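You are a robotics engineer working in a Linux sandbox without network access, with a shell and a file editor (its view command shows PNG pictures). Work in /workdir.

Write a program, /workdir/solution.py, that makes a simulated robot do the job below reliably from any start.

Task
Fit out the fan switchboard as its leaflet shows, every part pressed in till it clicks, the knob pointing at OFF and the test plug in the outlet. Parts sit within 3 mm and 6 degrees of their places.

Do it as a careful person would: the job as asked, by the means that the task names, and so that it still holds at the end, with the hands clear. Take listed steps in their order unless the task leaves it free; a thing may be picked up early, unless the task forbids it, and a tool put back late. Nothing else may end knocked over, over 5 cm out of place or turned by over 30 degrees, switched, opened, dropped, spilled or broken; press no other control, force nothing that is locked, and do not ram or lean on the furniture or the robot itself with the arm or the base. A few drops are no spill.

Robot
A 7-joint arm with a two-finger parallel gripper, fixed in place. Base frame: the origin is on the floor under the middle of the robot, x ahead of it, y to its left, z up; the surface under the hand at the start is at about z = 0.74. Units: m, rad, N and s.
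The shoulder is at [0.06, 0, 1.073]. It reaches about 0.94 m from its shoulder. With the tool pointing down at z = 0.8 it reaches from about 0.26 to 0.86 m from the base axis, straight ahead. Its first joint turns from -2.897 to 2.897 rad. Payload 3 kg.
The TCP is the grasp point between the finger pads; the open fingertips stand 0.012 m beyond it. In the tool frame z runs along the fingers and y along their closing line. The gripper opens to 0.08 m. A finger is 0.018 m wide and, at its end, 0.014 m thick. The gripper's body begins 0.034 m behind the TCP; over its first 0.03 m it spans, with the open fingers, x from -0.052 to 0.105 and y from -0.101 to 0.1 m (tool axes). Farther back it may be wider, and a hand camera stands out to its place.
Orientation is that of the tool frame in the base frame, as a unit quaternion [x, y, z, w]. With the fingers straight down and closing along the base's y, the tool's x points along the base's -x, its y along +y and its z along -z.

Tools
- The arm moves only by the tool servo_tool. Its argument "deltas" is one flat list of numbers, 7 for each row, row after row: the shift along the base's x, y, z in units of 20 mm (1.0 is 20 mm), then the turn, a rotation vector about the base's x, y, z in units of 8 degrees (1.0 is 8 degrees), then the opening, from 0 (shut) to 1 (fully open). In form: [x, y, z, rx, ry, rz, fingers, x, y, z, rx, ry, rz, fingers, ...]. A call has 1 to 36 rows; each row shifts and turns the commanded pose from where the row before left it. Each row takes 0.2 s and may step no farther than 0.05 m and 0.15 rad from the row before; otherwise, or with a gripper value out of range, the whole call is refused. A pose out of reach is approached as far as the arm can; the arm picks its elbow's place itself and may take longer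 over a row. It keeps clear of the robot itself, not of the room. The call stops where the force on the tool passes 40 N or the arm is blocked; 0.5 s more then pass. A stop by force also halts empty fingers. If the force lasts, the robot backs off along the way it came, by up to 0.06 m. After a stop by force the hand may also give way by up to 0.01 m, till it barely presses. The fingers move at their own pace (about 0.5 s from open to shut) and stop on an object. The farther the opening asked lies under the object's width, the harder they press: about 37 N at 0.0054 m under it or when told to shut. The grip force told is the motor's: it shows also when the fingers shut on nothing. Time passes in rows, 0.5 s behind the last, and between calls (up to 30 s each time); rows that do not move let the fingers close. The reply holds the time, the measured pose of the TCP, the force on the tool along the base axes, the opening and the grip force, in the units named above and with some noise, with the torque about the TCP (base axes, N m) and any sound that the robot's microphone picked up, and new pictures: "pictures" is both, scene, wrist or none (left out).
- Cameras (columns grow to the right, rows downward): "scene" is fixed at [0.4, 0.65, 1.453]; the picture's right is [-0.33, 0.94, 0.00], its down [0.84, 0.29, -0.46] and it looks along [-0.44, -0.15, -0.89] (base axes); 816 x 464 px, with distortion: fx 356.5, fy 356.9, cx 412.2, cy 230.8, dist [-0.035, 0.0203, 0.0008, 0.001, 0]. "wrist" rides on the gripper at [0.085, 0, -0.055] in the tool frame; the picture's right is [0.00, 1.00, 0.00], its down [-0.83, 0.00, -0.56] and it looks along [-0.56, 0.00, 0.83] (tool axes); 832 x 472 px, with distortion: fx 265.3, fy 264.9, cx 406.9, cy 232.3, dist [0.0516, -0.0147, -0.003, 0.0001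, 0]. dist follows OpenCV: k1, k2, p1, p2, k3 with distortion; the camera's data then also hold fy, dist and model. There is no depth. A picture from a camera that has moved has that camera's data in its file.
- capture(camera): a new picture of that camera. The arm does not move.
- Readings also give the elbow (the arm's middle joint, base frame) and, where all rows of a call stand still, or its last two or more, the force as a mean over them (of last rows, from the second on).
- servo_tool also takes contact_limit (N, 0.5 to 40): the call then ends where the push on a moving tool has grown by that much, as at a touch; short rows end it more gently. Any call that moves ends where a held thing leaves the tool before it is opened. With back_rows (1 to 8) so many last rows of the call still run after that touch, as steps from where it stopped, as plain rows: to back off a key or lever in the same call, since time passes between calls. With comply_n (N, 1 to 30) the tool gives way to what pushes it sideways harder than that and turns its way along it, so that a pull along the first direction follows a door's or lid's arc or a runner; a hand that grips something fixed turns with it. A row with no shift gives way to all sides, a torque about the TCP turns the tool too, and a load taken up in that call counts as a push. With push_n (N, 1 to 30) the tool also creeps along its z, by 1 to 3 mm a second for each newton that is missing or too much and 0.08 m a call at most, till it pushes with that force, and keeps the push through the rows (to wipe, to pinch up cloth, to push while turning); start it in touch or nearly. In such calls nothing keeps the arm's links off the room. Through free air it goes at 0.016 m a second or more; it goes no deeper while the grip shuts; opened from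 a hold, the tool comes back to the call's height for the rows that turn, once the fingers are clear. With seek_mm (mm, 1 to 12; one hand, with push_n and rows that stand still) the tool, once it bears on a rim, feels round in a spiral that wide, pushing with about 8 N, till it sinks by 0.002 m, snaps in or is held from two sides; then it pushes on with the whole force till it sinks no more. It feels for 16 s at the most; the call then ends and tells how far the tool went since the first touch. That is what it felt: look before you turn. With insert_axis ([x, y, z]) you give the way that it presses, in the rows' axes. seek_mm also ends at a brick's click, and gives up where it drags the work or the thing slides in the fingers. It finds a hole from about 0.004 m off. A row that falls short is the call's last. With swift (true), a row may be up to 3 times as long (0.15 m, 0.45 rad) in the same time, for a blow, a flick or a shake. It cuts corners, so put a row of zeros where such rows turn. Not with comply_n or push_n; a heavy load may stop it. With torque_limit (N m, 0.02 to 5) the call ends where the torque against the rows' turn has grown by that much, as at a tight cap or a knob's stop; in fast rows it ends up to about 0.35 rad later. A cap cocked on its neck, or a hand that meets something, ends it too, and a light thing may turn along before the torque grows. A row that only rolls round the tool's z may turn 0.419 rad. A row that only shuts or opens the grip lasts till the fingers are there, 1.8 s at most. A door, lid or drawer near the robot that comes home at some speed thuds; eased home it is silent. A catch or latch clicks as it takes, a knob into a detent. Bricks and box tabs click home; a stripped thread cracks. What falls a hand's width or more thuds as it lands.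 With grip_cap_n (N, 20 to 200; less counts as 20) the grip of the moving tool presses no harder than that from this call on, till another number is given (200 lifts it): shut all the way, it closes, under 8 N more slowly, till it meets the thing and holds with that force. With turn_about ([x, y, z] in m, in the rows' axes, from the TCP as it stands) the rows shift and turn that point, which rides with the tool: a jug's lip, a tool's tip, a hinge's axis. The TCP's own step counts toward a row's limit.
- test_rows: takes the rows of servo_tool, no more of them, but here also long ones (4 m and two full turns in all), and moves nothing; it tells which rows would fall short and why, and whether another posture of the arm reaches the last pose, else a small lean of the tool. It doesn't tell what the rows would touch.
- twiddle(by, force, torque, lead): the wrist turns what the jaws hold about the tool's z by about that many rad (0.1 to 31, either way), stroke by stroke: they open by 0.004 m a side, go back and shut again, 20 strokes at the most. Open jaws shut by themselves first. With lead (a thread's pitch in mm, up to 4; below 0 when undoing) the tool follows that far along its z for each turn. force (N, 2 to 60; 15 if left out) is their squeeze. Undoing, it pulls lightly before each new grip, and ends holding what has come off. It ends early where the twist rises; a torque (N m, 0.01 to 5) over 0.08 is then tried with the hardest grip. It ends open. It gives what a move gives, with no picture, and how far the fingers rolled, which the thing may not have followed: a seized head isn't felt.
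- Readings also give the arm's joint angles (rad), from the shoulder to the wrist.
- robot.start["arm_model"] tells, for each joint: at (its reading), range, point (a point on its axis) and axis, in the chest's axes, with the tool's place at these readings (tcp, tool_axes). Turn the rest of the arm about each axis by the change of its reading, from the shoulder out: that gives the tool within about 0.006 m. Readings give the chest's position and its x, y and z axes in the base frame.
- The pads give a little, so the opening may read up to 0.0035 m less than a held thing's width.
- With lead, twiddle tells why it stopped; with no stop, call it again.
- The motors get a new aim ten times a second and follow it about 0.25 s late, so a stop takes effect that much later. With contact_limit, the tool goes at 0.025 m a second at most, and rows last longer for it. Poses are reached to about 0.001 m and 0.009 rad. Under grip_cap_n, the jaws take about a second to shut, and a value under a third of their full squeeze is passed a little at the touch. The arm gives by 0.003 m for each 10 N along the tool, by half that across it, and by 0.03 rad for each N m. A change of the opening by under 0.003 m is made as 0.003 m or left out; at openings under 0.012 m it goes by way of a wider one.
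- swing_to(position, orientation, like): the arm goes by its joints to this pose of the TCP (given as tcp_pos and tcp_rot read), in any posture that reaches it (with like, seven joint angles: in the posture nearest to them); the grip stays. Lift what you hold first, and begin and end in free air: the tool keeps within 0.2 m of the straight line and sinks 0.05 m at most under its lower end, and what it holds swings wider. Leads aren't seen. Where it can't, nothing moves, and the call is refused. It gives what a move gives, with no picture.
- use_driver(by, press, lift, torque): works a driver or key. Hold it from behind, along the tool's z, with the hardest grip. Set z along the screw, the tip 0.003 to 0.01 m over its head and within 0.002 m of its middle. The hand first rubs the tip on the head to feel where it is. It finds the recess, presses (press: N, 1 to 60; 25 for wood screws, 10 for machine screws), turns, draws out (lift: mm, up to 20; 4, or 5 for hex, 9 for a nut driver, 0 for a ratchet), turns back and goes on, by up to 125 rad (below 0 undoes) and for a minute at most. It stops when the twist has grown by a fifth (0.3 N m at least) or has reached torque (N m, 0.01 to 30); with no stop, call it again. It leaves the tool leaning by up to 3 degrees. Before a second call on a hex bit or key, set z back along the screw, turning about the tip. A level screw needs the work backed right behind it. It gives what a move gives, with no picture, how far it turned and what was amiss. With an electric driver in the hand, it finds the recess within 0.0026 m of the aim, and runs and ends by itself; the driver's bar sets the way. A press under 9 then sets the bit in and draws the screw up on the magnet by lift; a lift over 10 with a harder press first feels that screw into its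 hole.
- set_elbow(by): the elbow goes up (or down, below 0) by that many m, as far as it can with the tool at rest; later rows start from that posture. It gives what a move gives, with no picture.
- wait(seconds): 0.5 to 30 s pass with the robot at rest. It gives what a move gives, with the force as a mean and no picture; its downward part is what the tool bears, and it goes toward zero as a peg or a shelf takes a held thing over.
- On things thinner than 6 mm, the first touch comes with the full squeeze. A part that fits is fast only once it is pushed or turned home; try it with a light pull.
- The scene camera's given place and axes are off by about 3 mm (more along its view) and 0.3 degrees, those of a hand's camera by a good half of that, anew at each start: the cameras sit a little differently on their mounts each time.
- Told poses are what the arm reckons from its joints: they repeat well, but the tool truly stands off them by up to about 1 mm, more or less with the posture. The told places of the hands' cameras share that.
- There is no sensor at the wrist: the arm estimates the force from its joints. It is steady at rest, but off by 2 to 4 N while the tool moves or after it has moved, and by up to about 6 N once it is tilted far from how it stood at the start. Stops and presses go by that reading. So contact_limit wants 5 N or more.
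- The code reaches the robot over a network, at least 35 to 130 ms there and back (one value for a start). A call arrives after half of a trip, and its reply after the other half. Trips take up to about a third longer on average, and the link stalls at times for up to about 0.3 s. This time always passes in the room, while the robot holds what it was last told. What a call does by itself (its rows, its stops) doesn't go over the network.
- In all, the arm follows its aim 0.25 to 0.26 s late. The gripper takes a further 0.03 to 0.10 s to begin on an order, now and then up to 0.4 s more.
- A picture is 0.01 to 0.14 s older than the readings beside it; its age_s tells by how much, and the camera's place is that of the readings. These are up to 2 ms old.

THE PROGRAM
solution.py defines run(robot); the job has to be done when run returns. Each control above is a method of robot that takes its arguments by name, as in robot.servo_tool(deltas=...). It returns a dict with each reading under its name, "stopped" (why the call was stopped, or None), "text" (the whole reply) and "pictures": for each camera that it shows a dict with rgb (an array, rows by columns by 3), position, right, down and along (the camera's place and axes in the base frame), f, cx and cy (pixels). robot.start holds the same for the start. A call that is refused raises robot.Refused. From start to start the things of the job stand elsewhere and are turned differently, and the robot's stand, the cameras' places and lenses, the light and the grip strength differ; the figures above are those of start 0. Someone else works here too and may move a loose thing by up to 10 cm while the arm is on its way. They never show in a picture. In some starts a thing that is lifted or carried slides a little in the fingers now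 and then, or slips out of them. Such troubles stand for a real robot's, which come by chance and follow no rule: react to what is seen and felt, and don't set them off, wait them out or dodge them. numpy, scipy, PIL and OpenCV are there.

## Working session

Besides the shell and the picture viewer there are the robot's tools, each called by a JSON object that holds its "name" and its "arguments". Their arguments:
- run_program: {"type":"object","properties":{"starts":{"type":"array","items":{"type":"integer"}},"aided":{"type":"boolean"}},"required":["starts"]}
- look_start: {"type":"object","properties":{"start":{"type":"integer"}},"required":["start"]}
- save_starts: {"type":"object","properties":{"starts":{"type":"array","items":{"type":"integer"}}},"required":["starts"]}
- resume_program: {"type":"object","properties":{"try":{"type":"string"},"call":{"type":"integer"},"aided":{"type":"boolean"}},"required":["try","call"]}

Start 0 reads:
t: 0.0
tcp_pos: [-0.0238, 0.4845, 1.0518]
tcp_rot: [0.0, 1.0, 0.0, 0.0]
ft_force: [0.0, 0.0, 0.0]
torque: [0.0, 0.0, 0.0]
opening: 0.0801
finger_force: 0.1
joint angles: [0.768, -0.246, 0.934, 2.281, 0.232, 1.019, 1.566]
elbow: [-0.0071, 0.027, 1.391]
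chest position: [-0.0001, -0.0001, 1.073]
chest axes: [[1.0, 0.0004, 0.0], [-0.0004, 1.0, 0.0], [0.0, 0.0, 1.0]]
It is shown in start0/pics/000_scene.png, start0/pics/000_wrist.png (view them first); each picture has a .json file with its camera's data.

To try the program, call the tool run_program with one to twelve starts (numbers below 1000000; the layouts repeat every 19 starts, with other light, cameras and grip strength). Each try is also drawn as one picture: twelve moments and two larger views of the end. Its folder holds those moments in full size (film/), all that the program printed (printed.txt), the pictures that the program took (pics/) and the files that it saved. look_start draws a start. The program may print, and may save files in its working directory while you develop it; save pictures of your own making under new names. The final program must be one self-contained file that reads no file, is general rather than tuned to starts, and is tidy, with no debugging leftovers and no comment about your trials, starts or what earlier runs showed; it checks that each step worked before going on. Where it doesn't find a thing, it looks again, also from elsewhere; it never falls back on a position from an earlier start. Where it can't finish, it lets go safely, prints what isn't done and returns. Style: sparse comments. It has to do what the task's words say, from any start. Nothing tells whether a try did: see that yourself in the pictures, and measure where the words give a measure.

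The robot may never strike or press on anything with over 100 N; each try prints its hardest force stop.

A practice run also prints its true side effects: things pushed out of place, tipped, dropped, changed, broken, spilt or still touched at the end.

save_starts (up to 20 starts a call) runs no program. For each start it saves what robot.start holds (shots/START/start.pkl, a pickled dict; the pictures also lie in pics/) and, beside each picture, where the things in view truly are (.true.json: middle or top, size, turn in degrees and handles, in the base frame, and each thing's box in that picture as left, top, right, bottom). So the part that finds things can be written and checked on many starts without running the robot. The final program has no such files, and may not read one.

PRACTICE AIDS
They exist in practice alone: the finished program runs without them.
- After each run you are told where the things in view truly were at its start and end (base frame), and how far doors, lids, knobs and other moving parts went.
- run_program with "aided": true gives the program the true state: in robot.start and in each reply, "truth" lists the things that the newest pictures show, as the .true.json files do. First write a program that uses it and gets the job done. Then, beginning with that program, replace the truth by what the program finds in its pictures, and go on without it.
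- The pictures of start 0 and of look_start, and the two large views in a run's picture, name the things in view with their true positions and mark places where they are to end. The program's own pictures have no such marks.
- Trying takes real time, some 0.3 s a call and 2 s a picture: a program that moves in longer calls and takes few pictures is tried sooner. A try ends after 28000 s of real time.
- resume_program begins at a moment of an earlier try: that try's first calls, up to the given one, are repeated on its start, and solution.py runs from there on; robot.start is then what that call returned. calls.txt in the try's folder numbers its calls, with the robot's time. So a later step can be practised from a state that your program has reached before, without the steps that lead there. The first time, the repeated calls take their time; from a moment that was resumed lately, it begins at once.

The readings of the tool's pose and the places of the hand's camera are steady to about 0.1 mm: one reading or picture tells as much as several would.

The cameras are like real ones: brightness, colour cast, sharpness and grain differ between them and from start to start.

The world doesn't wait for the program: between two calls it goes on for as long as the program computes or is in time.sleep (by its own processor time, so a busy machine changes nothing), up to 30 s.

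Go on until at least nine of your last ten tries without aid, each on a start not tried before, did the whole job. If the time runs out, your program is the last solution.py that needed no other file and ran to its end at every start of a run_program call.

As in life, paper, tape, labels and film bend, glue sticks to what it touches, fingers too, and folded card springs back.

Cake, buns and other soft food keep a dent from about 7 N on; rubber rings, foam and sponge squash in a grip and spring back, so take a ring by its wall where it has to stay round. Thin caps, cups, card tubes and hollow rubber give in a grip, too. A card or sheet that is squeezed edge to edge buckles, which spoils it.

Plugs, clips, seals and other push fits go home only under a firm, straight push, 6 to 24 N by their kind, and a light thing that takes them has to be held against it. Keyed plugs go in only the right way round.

```bash
cd /workdir; ls -laR . | head -50; cat start0/pics/*.json; nproc; free -g; python3 -c "import cv2, scipy, numpy; print(cv2.__version__, scipy.__version__, numpy.__version__)"
```

```text
.:
total 16
drwxr-xr-x  4 agent agent 4096 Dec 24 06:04 .
drwxr-xr-x 22 root  root  4096 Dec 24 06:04 ..
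drwxr-xr-x  2 agent agent 4096 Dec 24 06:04 pics
drwxr-xr-x  3 agent agent 4096 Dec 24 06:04 start0

./pics:
total 8
drwxr-xr-x 2 agent agent 4096 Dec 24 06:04 .
drwxr-xr-x 4 agent agent 4096 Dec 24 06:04 ..

./start0:
total 12
drwxr-xr-x 3 agent agent 4096 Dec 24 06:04 .
drwxr-xr-x 4 agent agent 4096 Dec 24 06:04 ..
drwxr-xr-x 2 agent agent 4096 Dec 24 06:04 pics

./start0/pics:
total 1124
drwxr-xr-x 2 agent agent   4096 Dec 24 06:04 .
drwxr-xr-x 3 agent agent   4096 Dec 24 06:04 ..
-rw-r--r-- 1 agent agent    268 Jan  1  1970 000_scene.json
-rw-r--r-- 1 agent agent 611145 Jan  1  1970 000_scene.png
-rw-r--r-- 1 agent agent    274 Jan  1  1970 000_wrist.json
-rw-r--r-- 1 agent agent 519080 Jan  1  1970 000_wrist.png
{"position": [0.4, 0.65, 1.453], "right": [-0.3279, 0.9447, 0.0], "down": [0.8369, 0.2905, -0.4638], "along": [-0.4382, -0.1521, -0.8859], "f": 356.5, "cx": 412.2, "cy": 230.8, "fy": 356.9, "dist": [-0.035, 0.0203, 0.0008, 0.001, 0], "model": "radial", "age_s": 0.129}{"position": [-0.1083, 0.4842, 1.1061], "right": [-0.0009, 1.0, 0.0002], "down": [0.8284, 0.0007, 0.5602], "along": [0.5602, 0.0007, -0.8284], "f": 265.3, "cx": 406.9, "cy": 232.3, "fy": 264.9, "dist": [0.0516, -0.0147, -0.003, 0.0001, 0], "model": "radial", "age_s": 0.051}2
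               total        used        free      shared  buff/cache   available
Mem:               3           0           3           0           0           3
Swap:              0           0           0
4.12.0 1.16.1 2.3.5
```

View /workdir/start0/pics/000_scene.png

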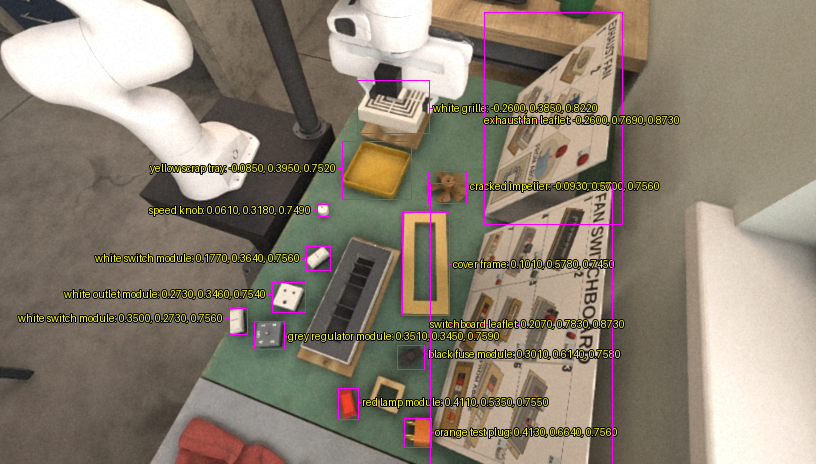

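View /workdir/start0/pics/000_wrist.png

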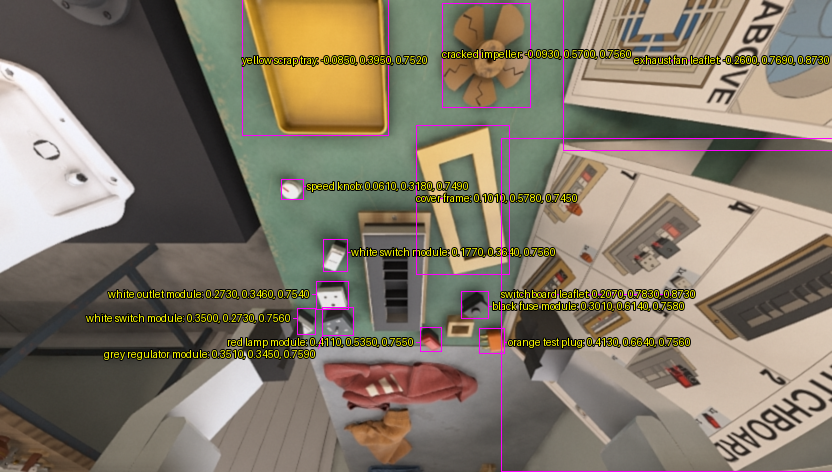

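{"name": "save_starts", "arguments": {"starts": [0,1,2,3,4,5,6,7,8,9,10,11,12,13,14,15,16,17,18]}}

```text
shots/0: start.pkl, pics/000_scene.true.json, pics/000_wrist.true.json
shots/1: start.pkl, pics/000_scene.true.json, pics/000_wrist.true.json
shots/2: start.pkl, pics/000_scene.true.json, pics/000_wrist.true.json
shots/3: start.pkl, pics/000_scene.true.json, pics/000_wrist.true.json
shots/4: start.pkl, pics/000_scene.true.json, pics/000_wrist.true.json
shots/5: start.pkl, pics/000_scene.true.json, pics/000_wrist.true.json
shots/6: start.pkl, pics/000_scene.true.json, pics/000_wrist.true.json
shots/7: start.pkl, pics/000_scene.true.json, pics/000_wrist.true.json
shots/8: start.pkl, pics/000_scene.true.json, pics/000_wrist.true.json
shots/9: start.pkl, pics/000_scene.true.json, pics/000_wrist.true.json
shots/10: start.pkl, pics/000_scene.true.json, pics/000_wrist.true.json
shots/11: start.pkl, pics/000_scene.true.json, pics/000_wrist.true.json
shots/12: start.pkl, pics/000_scene.true.json, pics/000_wrist.true.json
shots/13: start.pkl, pics/000_scene.true.json, pics/000_wrist.true.json
shots/14: start.pkl, pics/000_scene.true.json, pics/000_wrist.true.json
shots/15: start.pkl, pics/000_scene.true.json, pics/000_wrist.true.json
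shots/16: start.pkl, pics/000_scene.true.json, pics/000_wrist.true.json
shots/17: start.pkl, pics/000_scene.true.json, pics/000_wrist.true.json
shots/18: start.pkl, pics/000_scene.true.json, pics/000_wrist.true.json
```

```bash
cd /workdir; ls -R shots/0; cat shots/0/pics/000_scene.true.json; echo; cat shots/0/pics/000_wrist.true.json; python3 -c "
import pickle
d=pickle.load(open('shots/0/start.pkl','rb'))
for k,v in d.items():
    if k=='pictures':
        for c,p in v.items():
            print(c,{a:(b if a!='rgb' else b.shape) for a,b in p.items()})
    else: print(k,v)
"
```

```text
shots/0:
pics
start.pkl

shots/0/pics:
000_scene.json
000_scene.png
000_scene.true.json
000_wrist.json
000_wrist.png
000_wrist.true.json
{"time_s": 0.0, "things": [{"name": "black fuse module", "centre": [0.301, 0.614, 0.758], "size": [0.022, 0.045, 0.036], "yaw": 48.0, "tilt": 0, "foot_top_z": [0.74, 0.776], "box": [397, 345, 424, 369]}, {"name": "red lamp module", "centre": [0.411, 0.535, 0.755], "size": [0.022, 0.045, 0.031], "yaw": 127.0, "tilt": 0, "foot_top_z": [0.74, 0.771], "box": [338, 388, 358, 419]}, {"name": "white switch module", "centre": [0.177, 0.364, 0.756], "size": [0.022, 0.045, 0.032], "yaw": -118.0, "tilt": 0, "foot_top_z": [0.74, 0.772], "box": [306, 246, 330, 270]}, {"name": "grey regulator module", "centre": [0.351, 0.345, 0.759], "size": [0.044, 0.045, 0.039], "yaw": -158.0, "tilt": 0, "foot_top_z": [0.74, 0.779], "box": [254, 321, 284, 349]}, {"name": "white switch module", "centre": [0.35, 0.273, 0.756], "size": [0.022, 0.045, 0.032], "yaw": 125.0, "tilt": 0, "foot_top_z": [0.74, 0.772], "box": [229, 308, 247, 334]}, {"name": "white outlet module", "centre": [0.273, 0.346, 0.754], "size": [0.044, 0.045, 0.029], "yaw": -86.0, "tilt": 0, "foot_top_z": [0.74, 0.769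], "box": [272, 282, 305, 312]}, {"name": "cover frame", "centre": [0.101, 0.578, 0.745], "size": [0.235, 0.095, 0.01], "yaw": 18.0, "tilt": 0, "foot_top_z": [0.74, 0.75], "box": [402, 212, 449, 315]}, {"name": "speed knob", "centre": [0.061, 0.318, 0.749], "size": [0.024, 0.024, 0.018], "yaw": 138.0, "tilt": 0, "foot_top_z": [0.74, 0.757], "box": [317, 204, 329, 216]}, {"name": "orange test plug", "centre": [0.413, 0.664, 0.756], "size": [0.038, 0.04, 0.043], "yaw": 14.0, "tilt": 90, "foot_top_z": [0.733, 0.779], "box": [404, 418, 431, 447]}, {"name": "cracked impeller", "centre": [-0.093, 0.57, 0.756], "size": [0.089, 0.093, 0.032], "yaw": 0.0, "tilt": 0, "foot_top_z": [0.74, 0.772], "box": [428, 171, 466, 203]}, {"name": "yellow scrap tray", "centre": [-0.085, 0.395, 0.752], "size": [0.13, 0.13, 0.025], "yaw": 0.0, "tilt": 0, "foot_top_z": [0.74, 0.765], "box": [342, 141, 411, 199]}, {"name": "white grille", "centre": [-0.26, 0.385, 0.822], "size": [0.15, 0.15, 0.044], "yaw": 0.0, "tilt": 0, "foot_top_z": [0.8, 0.844], "box": [357, 80, 429, 133]}, {"name": "exhaust fan leaflet", "centre": [-0.26, 0.769, 0.873], "size": [0.42, 0.193, 0.265], "yaw": 0.0, "tilt": 0, "foot_top_z": [0.74, 1.005], "box": [484, 12, 622, 224]}, {"name": "switchboard leaflet", "centre": [0.207, 0.783, 0.873], "size": [0.42, 0.193, 0.265], "yaw": 0.0, "tilt": 0, "foot_top_z": [0.74, 1.005], "box": [430, 183, 612, 466]}]}
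{"time_s": 0.0, "things": [{"name": "black fuse module", "centre": [0.301, 0.614, 0.758], "size": [0.022, 0.045, 0.036], "yaw": 48.0, "tilt": 0, "foot_top_z": [0.74, 0.776], "box": [461, 291, 488, 318]}, {"name": "red lamp module", "centre": [0.411, 0.535, 0.755], "size": [0.022, 0.045, 0.031], "yaw": 127.0, "tilt": 0, "foot_top_z": [0.74, 0.771], "box": [420, 327, 441, 351]}, {"name": "white switch module", "centre": [0.177, 0.364, 0.756], "size": [0.022, 0.045, 0.032], "yaw": -118.0, "tilt": 0, "foot_top_z": [0.74, 0.772], "box": [323, 239, 347, 271]}, {"name": "grey regulator module", "centre": [0.351, 0.345, 0.759], "size": [0.044, 0.045, 0.039], "yaw": -158.0, "tilt": 0, "foot_top_z": [0.74, 0.779], "box": [322, 307, 353, 335]}, {"name": "white switch module", "centre": [0.35, 0.273, 0.756], "size": [0.022, 0.045, 0.032], "yaw": 125.0, "tilt": 0, "foot_top_z": [0.74, 0.772], "box": [297, 308, 315, 334]}, {"name": "white outlet module", "centre": [0.273, 0.346, 0.754], "size": [0.044, 0.045, 0.029], "yaw": -86.0, "tilt": 0, "foot_top_z": [0.74, 0.769], "box": [316, 281, 348, 309]}, {"name": "cover frame", "centre": [0.101, 0.578, 0.745], "size": [0.235, 0.095, 0.01], "yaw": 18.0, "tilt": 0, "foot_top_z": [0.74, 0.75], "box": [416, 125, 509, 274]}, {"name": "speed knob", "centre": [0.061, 0.318, 0.749], "size": [0.024, 0.024, 0.018], "yaw": 138.0, "tilt": 0, "foot_top_z": [0.74, 0.757], "box": [281, 179, 303, 199]}, {"name": "orange test plug", "centre": [0.413, 0.664, 0.756], "size": [0.038, 0.04, 0.043], "yaw": 14.0, "tilt": 90, "foot_top_z": [0.733, 0.779], "box": [479, 328, 504, 353]}, {"name": "cracked impeller", "centre": [-0.093, 0.57, 0.756], "size": [0.089, 0.093, 0.032], "yaw": 0.0, "tilt": 0, "foot_top_z": [0.74, 0.772], "box": [442, 3, 530, 107]}, {"name":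 "yellow scrap tray", "centre": [-0.085, 0.395, 0.752], "size": [0.13, 0.13, 0.025], "yaw": 0.0, "tilt": 0, "foot_top_z": [0.74, 0.765], "box": [242, -15, 388, 135]}, {"name": "white grille", "centre": [-0.26, 0.385, 0.822], "size": [0.15, 0.15, 0.044], "yaw": 0.0, "tilt": 0, "foot_top_z": [0.8, 0.844]}, {"name": "exhaust fan leaflet", "centre": [-0.26, 0.769, 0.873], "size": [0.42, 0.193, 0.265], "yaw": 0.0, "tilt": 0, "foot_top_z": [0.74, 1.005], "box": [563, -26, 855, 150]}, {"name": "switchboard leaflet", "centre": [0.207, 0.783, 0.873], "size": [0.42, 0.193, 0.265], "yaw": 0.0, "tilt": 0, "foot_top_z": [0.74, 1.005], "box": [501, 138, 854, 471]}]}stopped None
text t: 0.0
tcp_pos: [-0.0238, 0.4845, 1.0518]
tcp_rot: [0.0, 1.0, 0.0, 0.0]
ft_force: [0.0, 0.0, 0.0]
torque: [0.0, 0.0, 0.0]
opening: 0.0801
finger_force: 0.1
joint angles: [0.768, -0.246, 0.934, 2.281, 0.232, 1.019, 1.566]
elbow: [-0.0071, 0.027, 1.391]
chest position: [-0.0001, -0.0001, 1.073]
chest axes: [[1.0, 0.0004, 0.0], [-0.0004, 1.0, 0.0], [0.0, 0.0, 1.0]]
t 0.0
tcp_pos [-0.0238, 0.4845, 1.0518]
tcp_rot [0.0, 1.0, 0.0, 0.0]
ft_force [0.0, 0.0, 0.0]
torque [0.0, 0.0, 0.0]
opening 0.0801
finger_force 0.1
joint angles [0.768, -0.246, 0.934, 2.281, 0.232, 1.019, 1.566]
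elbow [-0.0071, 0.027, 1.391]
chest position [-0.0001, -0.0001, 1.073]
chest axes [[1.0, 0.0004, 0.0], [-0.0004, 1.0, 0.0], [0.0, 0.0, 1.0]]
scene {'position': array([0.4  , 0.65 , 1.453]), 'right': array([-0.3279,  0.9447,  0.    ]), 'down': array([ 0.8369,  0.2905, -0.4638]), 'along': array([-0.4382, -0.1521, -0.8859]), 'f': 356.5, 'cx': 412.2, 'cy': 230.8, 'fy': 356.9, 'dist': array([-0.035 ,  0.0203,  0.0008,  0.001 ,  0.    ]), 'model': 'radial', 'age_s': 0.129, 'rgb': (464, 816, 3)}
wrist {'position': array([-0.1083,  0.4842,  1.1061]), 'right': array([-9.e-04,  1.e+00,  2.e-04]), 'down': array([8.284e-01, 7.000e-04, 5.602e-01]), 'along': array([ 5.602e-01,  7.000e-04, -8.284e-01]), 'f': 265.3, 'cx': 406.9, 'cy': 232.3, 'fy': 264.9, 'dist': array([ 0.0516, -0.0147, -0.003 ,  0.0001,  0.    ]), 'model': 'radial', 'age_s': 0.051, 'rgb': (472, 832, 3)}
arm_model {'at': [0.76882, -0.24609, 0.93375, 2.28202, 0.23265, 1.01997, 1.56469], 'range': [[-2.86234, 2.86234], [-1.72788, 1.72788], [-2.86234, 2.86234], [0.10472, 3.03687], [-2.86234, 2.86234], [-0.57596, 3.12414], [-3.64774, 2.07694]], 'point': [[0.06, 0.0, 0.0], [0.06, 0.0, 0.0], [0.0047, -0.0535, 0.3065], [-0.0072, 0.0272, 0.3184], [-0.024, 0.3966, 0.1859], [-0.024, 0.3966, 0.1859], [-0.0236, 0.4846, 0.0789]], 'axis': [[0.0, 0.0, 1.0], [-0.6953, 0.7187, 0.0], [-0.1751, -0.1694, 0.9699], [-0.9739, -0.1146, -0.1958], [0.005, 0.8522, -0.5233], [-1.0, 0.0062, 0.0006], [-0.0006, 0.0002, -1.0]], 'slides': [False, False, False, False, False, False, False], 'tcp': [-0.0236, 0.4846, -0.0211], 'tool_axes': [[-1.0, 0.0001, 0.0006], [0.0001, 1.0, 0.0002], [-0.0006, 0.0002, -1.0]]}
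```

```bash
cd /workdir; mkdir -p v; python3 -c "
import pickle, cv2, numpy as np, json
ims=[];ws=[]
for s in range(19):
    d=pickle.load(open(f'shots/{s}/start.pkl','rb'))
    ims.append(d['pictures']['scene']['rgb']); ws.append(d['pictures']['wrist']['rgb'])
    p=d['pictures']['scene']; w=d['pictures']['wrist']
    print(s,d['tcp_pos'],d['tcp_rot'],d['joint angles'],d['chest position'],'|',p['position'],p['along'],p['f'],p['rgb'].shape,w['f'],w['rgb'].shape)
for k in range(0,19,4):
    sub=[cv2.resize(i,(816,464)) for i in ims[k:k+4]]
    while len(sub)<4: sub.append(np.zeros_like(sub[0]))
    cv2.imwrite(f'v/sc{k}.png',np.vstack([np.hstack(sub[:2]),np.hstack(sub[2:])])[:,:,::-1])
    sub=[cv2.resize(i,(832,472)) for i in ws[k:k+4]]
    while len(sub)<4: sub.append(np.zeros_like(sub[0]))
    cv2.imwrite(f'v/wr{k}.png',np.vstack([np.hstack(sub[:2]),np.hstack(sub[2:])])[:,:,::-1])
for s in range(19):
    t=json.load(open(f'shots/{s}/pics/000_scene.true.json'))
    print(s,[(x['name'],x['centre'][:2],x['yaw'],x['tilt']) for x in t['things'] if s<4 or 'leaf' in x['name']], len(t['things']))
"
```

```text
0 [-0.0238, 0.4845, 1.0518] [0.0, 1.0, 0.0, 0.0] [0.768, -0.246, 0.934, 2.281, 0.232, 1.019, 1.566] [-0.0001, -0.0001, 1.073] | [0.4   0.65  1.453] [-0.4382 -0.1521 -0.8859] 356.5 (464, 816, 3) 265.3 (472, 832, 3)
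1 [0.4586, -0.1167, 1.0861] [-0.001, 1.0, -0.001, 0.0] [-0.251, -0.415, -0.031, 2.461, -0.016, 1.096, -0.272] [-0.0001, 0.0, 1.073] | [ 0.05  -0.5    1.453] [ 0.6694 -0.1683 -0.7235] 288.8 (464, 816, 3) 265.3 (472, 832, 3)
2 [0.0653, 0.4045, 0.9955] [0.0, 1.0, 0.0, 0.0] [1.173, -0.353, 0.389, 2.632, 0.178, 0.846, 1.422] [0.0002, -0.0, 1.0728] | [0.4    0.65   1.4525] [-0.3634 -0.0095 -0.9316] 344.0 (464, 816, 3) 265.3 (472, 832, 3)
3 [0.5223, -0.0996, 1.0478] [0.0, 1.0, 0.0, -0.001] [0.162, -0.208, -0.363, 2.353, -0.087, 0.988, -0.145] [0.0001, 0.0, 1.073] | [ 0.22   -0.65    1.4525] [ 0.5692  0.478  -0.6689] 371.3 (464, 816, 3) 265.3 (472, 832, 3)
4 [0.3425, 0.3795, 1.07] [0.0, 1.0, 0.0, 0.0] [0.925, -0.22, 0.005, 2.318, 0.002, 1.042, 0.93] [-0.0001, -0.0001, 1.073] | [0.05   0.65   1.4525] [ 0.3894 -0.2991 -0.8712] 305.1 (464, 816, 3) 265.3 (472, 832, 3)
5 [0.4357, 0.2754, 1.0554] [-0.001, 1.0, -0.001, 0.0] [0.614, -0.225, 0.017, 2.363, 0.002, 1.005, 0.628] [-0.0, -0.0, 1.0731] | [ 0.22   -0.65    1.4525] [ 0.8804  0.3212 -0.3489] 260.8 (464, 816, 3) 265.3 (472, 832, 3)
6 [0.1085, 0.392, 1.0386] [0.0, 1.0, 0.0, 0.0] [1.328, -0.433, 0.117, 2.601, 0.059, 0.97, 1.4] [-0.0002, -0.0, 1.073] | [0.22  0.65  1.453] [-0.0581  0.1426 -0.9881] 253.9 (464, 816, 3) 265.3 (472, 832, 3)
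7 [0.4026, 0.0815, 1.0587] [0.004, 1.0, 0.002, -0.002] [0.227, -0.604, 0.003, 2.681, 0.007, 1.066, 0.234] [-0.0, 0.0, 1.073] | [0.22   0.65   1.2925] [ 0.5591 -0.3425 -0.7551] 288.2 (464, 816, 3) 265.3 (472, 832, 3)
8 [0.3817, 0.2872, 1.0579] [-0.001, 1.0, 0.0, 0.0] [0.723, -0.335, 0.005, 2.464, 0.002, 1.012, 0.726] [0.0001, -0.0001, 1.0731] | [ 0.05   -0.65    1.4525] [ 0.2973  0.7181 -0.6292] 342.0 (464, 816, 3) 265.3 (472, 832, 3)
9 [0.0581, 0.4504, 1.0801] [0.0, 1.0, 0.0, 0.0] [1.112, -0.33, 0.433, 2.368, 0.155, 1.079, 1.45] [-0.0, 0.0001, 1.073] | [0.05   0.65   1.2925] [ 0.4632 -0.3603 -0.8097] 334.3 (464, 816, 3) 265.3 (472, 832, 3)
10 [-0.1016, 0.4582, 1.0985] [0.0, 1.0, 0.001, 0.0] [1.18, -0.269, 0.681, 2.225, 0.185, 1.133, 1.763] [0.0001, -0.0001, 1.0731] | [ 0.4    -0.5     1.4525] [-0.4659  0.6384 -0.6127] 329.2 (464, 816, 3) 265.3 (472, 832, 3)
11 [0.2282, 0.3647, 1.0724] [0.0, 1.0, 0.0, 0.0] [1.129, -0.447, 0.009, 2.524, 0.003, 1.065, 1.134] [0.0, -0.0001, 1.0729] | [ 0.4    -0.5     1.4525] [ 0.626   0.5483 -0.5545] 253.9 (464, 816, 3) 265.3 (472, 832, 3)
12 [0.3931, 0.3964, 0.9944] [0.001, 1.0, -0.001, -0.001] [0.84, 0.007, 0.033, 2.271, 0.0, 0.866, 0.873] [-0.0, 0.0002, 1.0731] | [ 0.4   -0.5    1.453] [-0.566   0.3944 -0.724 ] 290.7 (464, 816, 3) 265.3 (472, 832, 3)
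13 [-0.0985, 0.475, 1.0955] [0.001, 1.0, 0.001, 0.0] [1.045, -0.23, 0.799, 2.183, 0.183, 1.127, 1.752] [0.0001, 0.0, 1.0729] | [0.22  0.65  1.453] [-0.1625 -0.2673 -0.9498] 307.6 (464, 816, 3) 265.3 (472, 832, 3)
14 [0.4108, 0.3805, 0.9996] [0.0, 1.0, 0.0, 0.0] [0.826, -0.002, 0.002, 2.269, 0.0, 0.874, 0.827] [-0.0001, 0.0, 1.073] | [0.05   0.65   1.2925] [ 0.3454 -0.415  -0.8417] 294.0 (464, 816, 3) 265.3 (472, 832, 3)
15 [0.4562, 0.2536, 1.0176] [0.0, 1.0, 0.0, 0.0] [0.567, -0.162, 0.002, 2.403, 0.0, 0.902, 0.569] [-0.0002, -0.0, 1.0731] | [ 0.4    -0.65    1.2925] [-0.1767  0.8122 -0.556 ] 380.7 (464, 816, 3) 265.3 (472, 832, 3)
16 [0.3822, 0.1166, 1.0678] [0.001, 1.0, 0.0, 0.0] [0.616, -0.668, -0.25, 2.684, -0.171, 1.115, 0.496] [-0.0001, 0.0002, 1.0732] | [0.4    0.65   1.4525] [-0.0797 -0.4933 -0.8662] 301.3 (464, 816, 3) 265.3 (472, 832, 3)
17 [0.0694, 0.4456, 1.0685] [0.001, 1.0, 0.0, 0.0] [1.155, -0.325, 0.372, 2.402, 0.134, 1.047, 1.443] [0.0001, 0.0, 1.073] | [ 0.4    -0.5     1.4525] [-0.636   0.6901 -0.3454] 336.6 (464, 816, 3) 265.3 (472, 832, 3)
18 [-0.0216, 0.4367, 1.0217] [0.001, 1.0, 0.0, 0.0] [0.766, -0.429, 0.956, 2.463, 0.422, 0.979, 1.431] [-0.0001, -0.0, 1.0732] | [0.4   0.65  1.293] [-0.3639 -0.4552 -0.8126] 253.9 (464, 816, 3) 265.3 (472, 832, 3)
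0 [('black fuse module', [0.301, 0.614], 48.0, 0), ('red lamp module', [0.411, 0.535], 127.0, 0), ('white switch module', [0.177, 0.364], -118.0, 0), ('grey regulator module', [0.351, 0.345], -158.0, 0), ('white switch module', [0.35, 0.273], 125.0, 0), ('white outlet module', [0.273, 0.346], -86.0, 0), ('cover frame', [0.101, 0.578], 18.0, 0), ('speed knob', [0.061, 0.318], 138.0, 0), ('orange test plug', [0.413, 0.664], 14.0, 90), ('cracked impeller', [-0.093, 0.57], 0.0, 0), ('yellow scrap tray', [-0.085, 0.395], 0.0, 0), ('white grille', [-0.26, 0.385], 0.0, 0), ('exhaust fan leaflet', [-0.26, 0.769], 0.0, 0), ('switchboard leaflet', [0.207, 0.783], 0.0, 0)] 14
1 [('black fuse module', [0.543, -0.028], -163.0, 0), ('red lamp module', [0.455, -0.335], -34.0, 0), ('white switch module', [0.281, -0.217], 87.0, 0), ('grey regulator module', [0.366, -0.108], -3.0, 0), ('white switch module', [0.253, -0.279], 123.0, 0), ('white outlet module', [0.478, 0.041], -139.0, 0), ('cover frame', [0.63, -0.219], -108.0, 0), ('speed knob', [0.459, -0.071], 158.0, 0), ('orange test plug', [0.403, -0.43], -4.0, 0), ('yellow scrap tray', [0.622, 0.064], -135.0, 0), ('cracked impeller', [0.751, -0.054], -135.0, 0)] 11
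2 [('black fuse module', [0.134, 0.399], 179.0, 0), ('red lamp module', [0.232, 0.351], -108.0, 0), ('white switch module', [0.085, 0.508], -138.0, 0), ('grey regulator module', [0.299, 0.292], -104.0, 0), ('white switch module', [0.373, 0.356], -4.0, 0), ('white outlet module', [0.002, 0.535], -139.0, 0), ('cover frame', [0.292, 0.614], -43.0, 0), ('speed knob', [0.123, 0.652], -43.0, 0), ('orange test plug', [0.447, 0.532], -43.0, 0), ('yellow scrap tray', [-0.028, 0.658], -45.0, 0)] 10
3 [('black fuse module', [0.373, -0.394], 2.0, 0), ('red lamp module', [0.264, -0.278], -60.0, 0), ('white switch module', [0.347, -0.298], -146.0, 0), ('grey regulator module', [0.432, -0.448], 6.0, 0), ('white switch module', [0.44, -0.162], -140.0, 0), ('white outlet module', [0.548, -0.109], -18.0, 0), ('cover frame', [0.641, -0.334], -133.0, 0), ('speed knob', [0.732, -0.369], -47.0, 0), ('orange test plug', [0.548, -0.485], -4.0, 5), ('yellow scrap tray', [0.693, -0.007], -135.0, 0), ('cracked impeller', [0.822, -0.125], -135.0, 0), ('white grille', [0.81, 0.124], -135.0, 0)] 12
4 [] 10
5 [] 10
6 [] 10
7 [] 10
8 [] 10
9 [] 12
10 [] 12
11 [] 12
12 [] 10
13 [] 12
14 [('switchboard leaflet', [0.464, 0.771], -46.0, 0)] 11
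15 [] 13
16 [] 10
17 [] 10
18 [] 10
```

View /workdir/v/sc0.png

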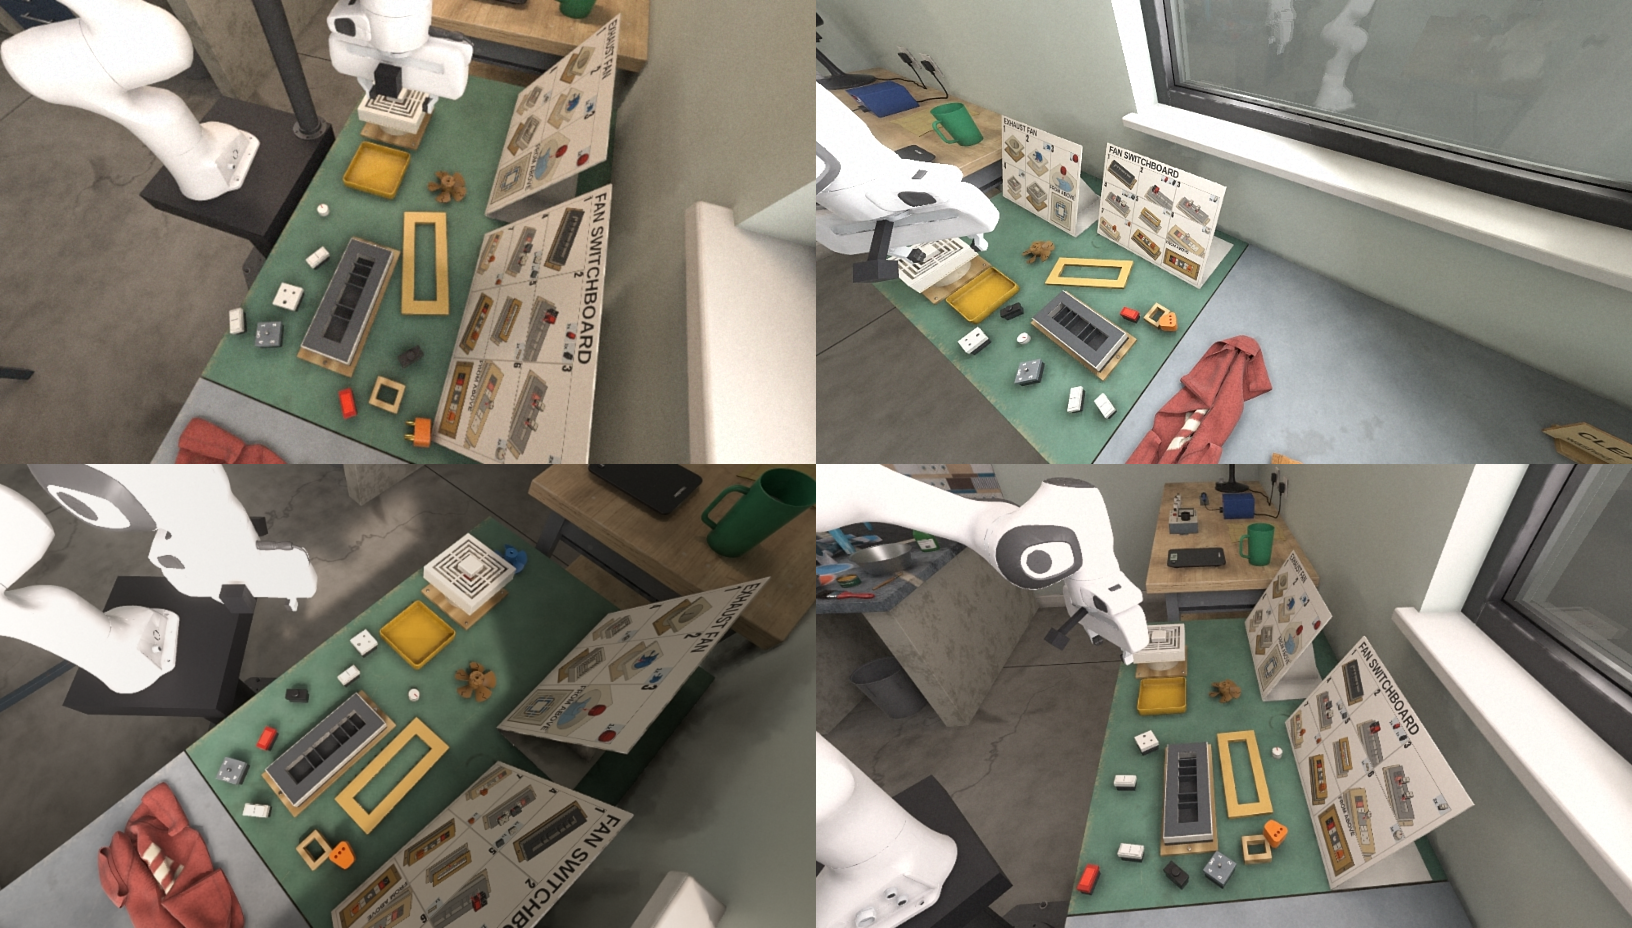

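View /workdir/v/sc4.png

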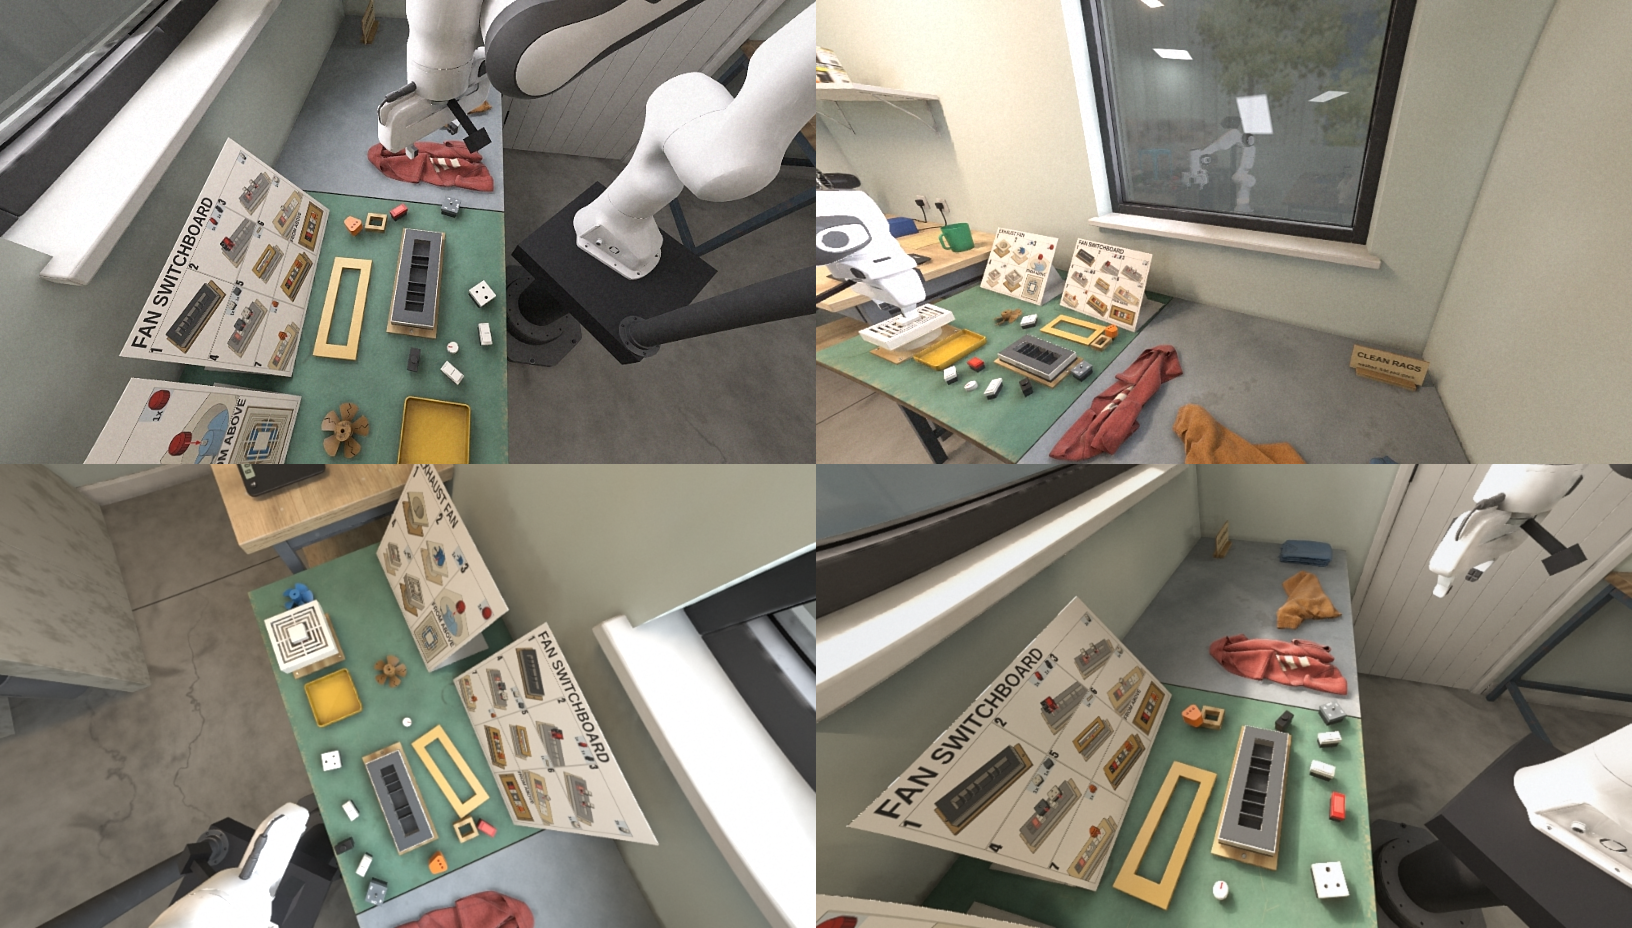

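View /workdir/v/sc8.png

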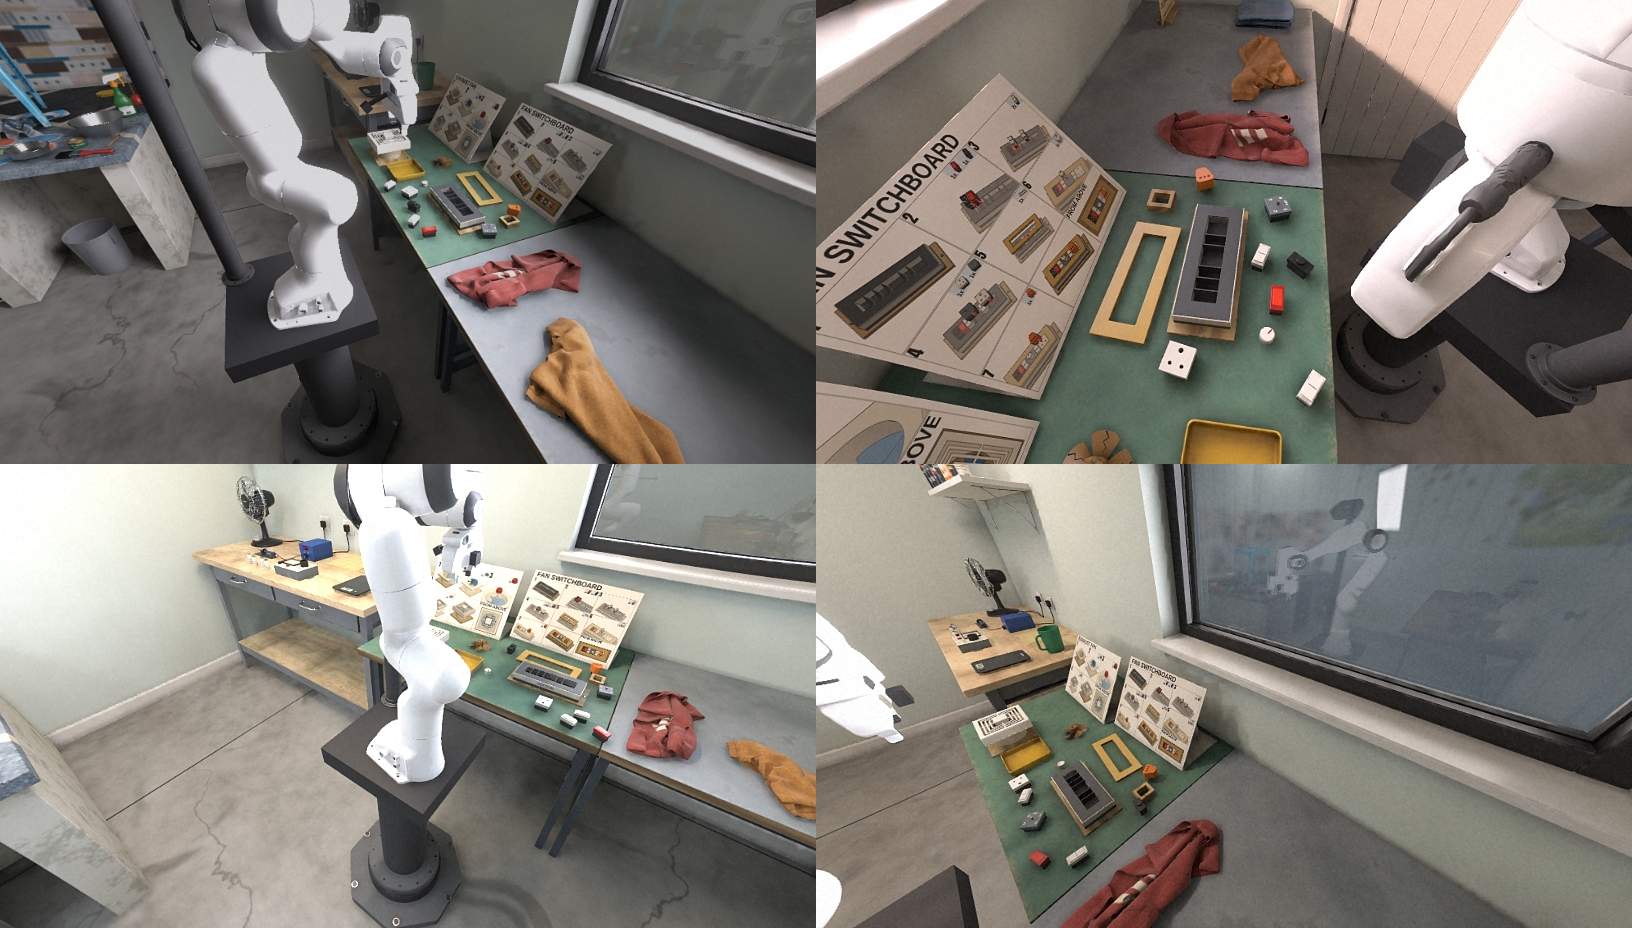

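View /workdir/v/sc12.png

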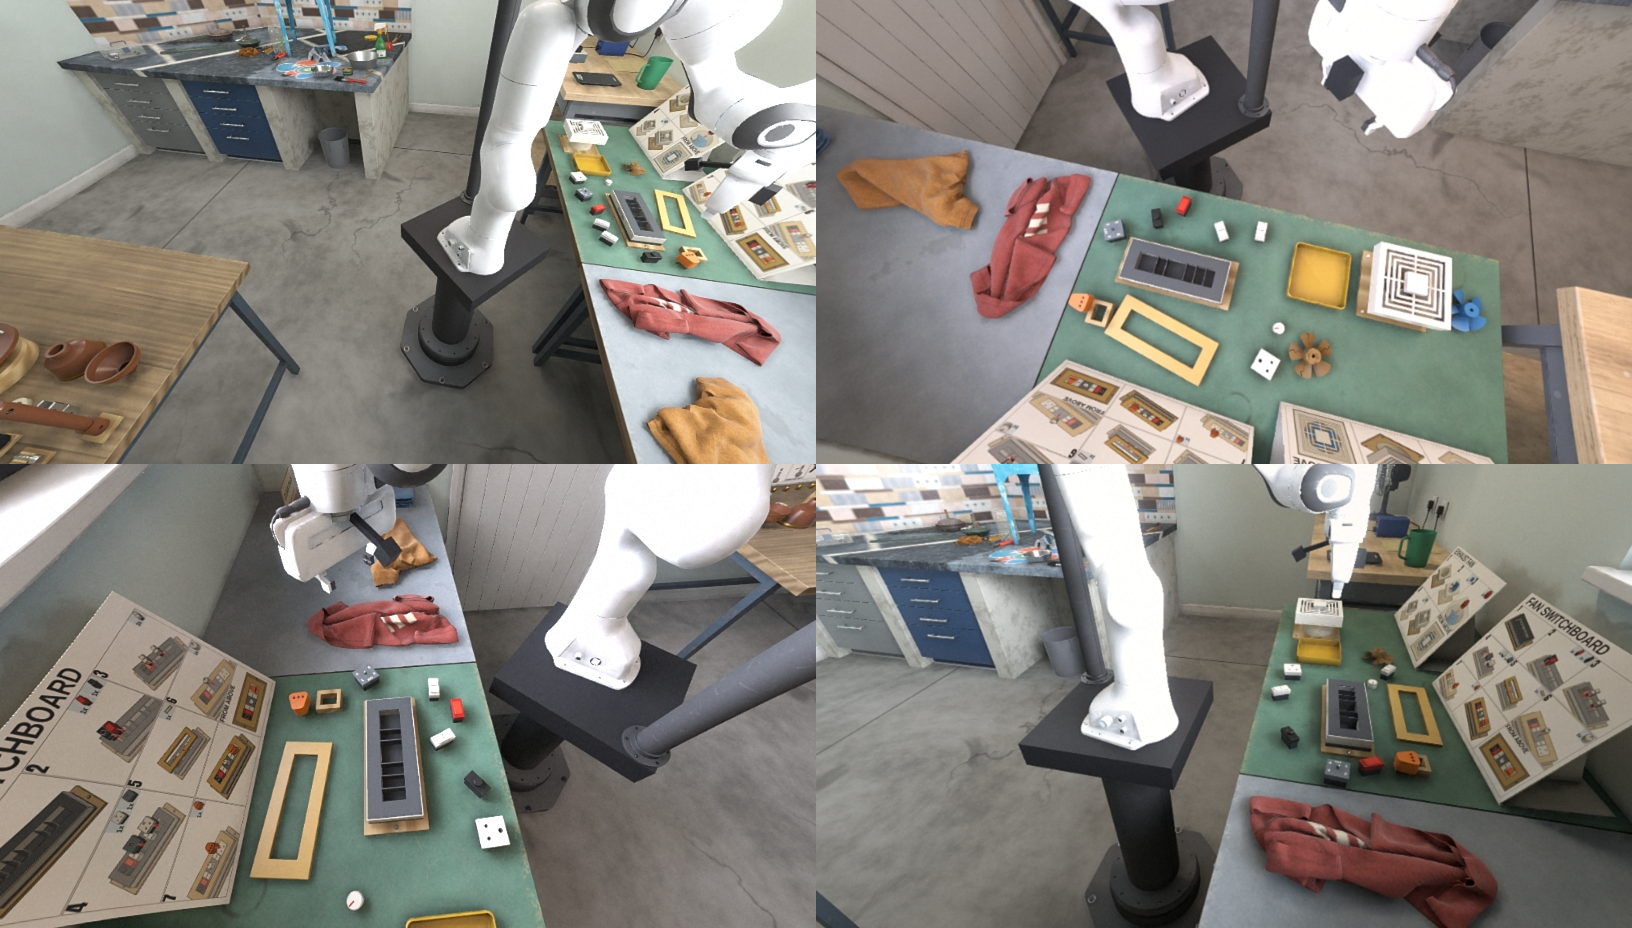

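```bash
cd /workdir; python3 -c "
import json
for s in range(19):
    t=json.load(open(f'shots/{s}/pics/000_scene.true.json'))['things']
    t2=json.load(open(f'shots/{s}/pics/000_wrist.true.json'))['things']
    print(s,[(x['name'][:14],x['centre'],x['yaw'],x['tilt'],x['foot_top_z']) for x in t if 'plug' in x['name'] or x['tilt']!=0 or 'tray' in x['name'] or 'switchb' in x['name']], set(x['name'] for x in t)^set(x['name'] for x in t2))
"
```

```text
0 [('orange test pl', [0.413, 0.664, 0.756], 14.0, 90, [0.733, 0.779]), ('yellow scrap t', [-0.085, 0.395, 0.752], 0.0, 0, [0.74, 0.765]), ('switchboard le', [0.207, 0.783, 0.873], 0.0, 0, [0.74, 1.005])] set()
1 [('orange test pl', [0.403, -0.43, 0.761], -4.0, 0, [0.74, 0.783]), ('yellow scrap t', [0.622, 0.064, 0.752], -135.0, 0, [0.74, 0.765])] set()
2 [('orange test pl', [0.447, 0.532, 0.761], -43.0, 0, [0.74, 0.783]), ('yellow scrap t', [-0.028, 0.658, 0.752], -45.0, 0, [0.74, 0.765])] set()
3 [('orange test pl', [0.548, -0.485, 0.763], -4.0, 5, [0.739, 0.786]), ('yellow scrap t', [0.693, -0.007, 0.752], -135.0, 0, [0.74, 0.765])] set()Traceback (most recent call last):
  File "<string>", line 6, in <module>
    print(s,[(x['name'][:14],x['centre'],x['yaw'],x['tilt'],x['foot_top_z']) for x in t if 'plug' in x['name'] or x['tilt']!=0 or 'tray' in x['name'] or 'switchb' in x['name']], set(x['name'] for x in t)^set(x['name'] for x in t2))
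                                                                                                                  ~^^^^^^^^
KeyError: 'tilt'
```

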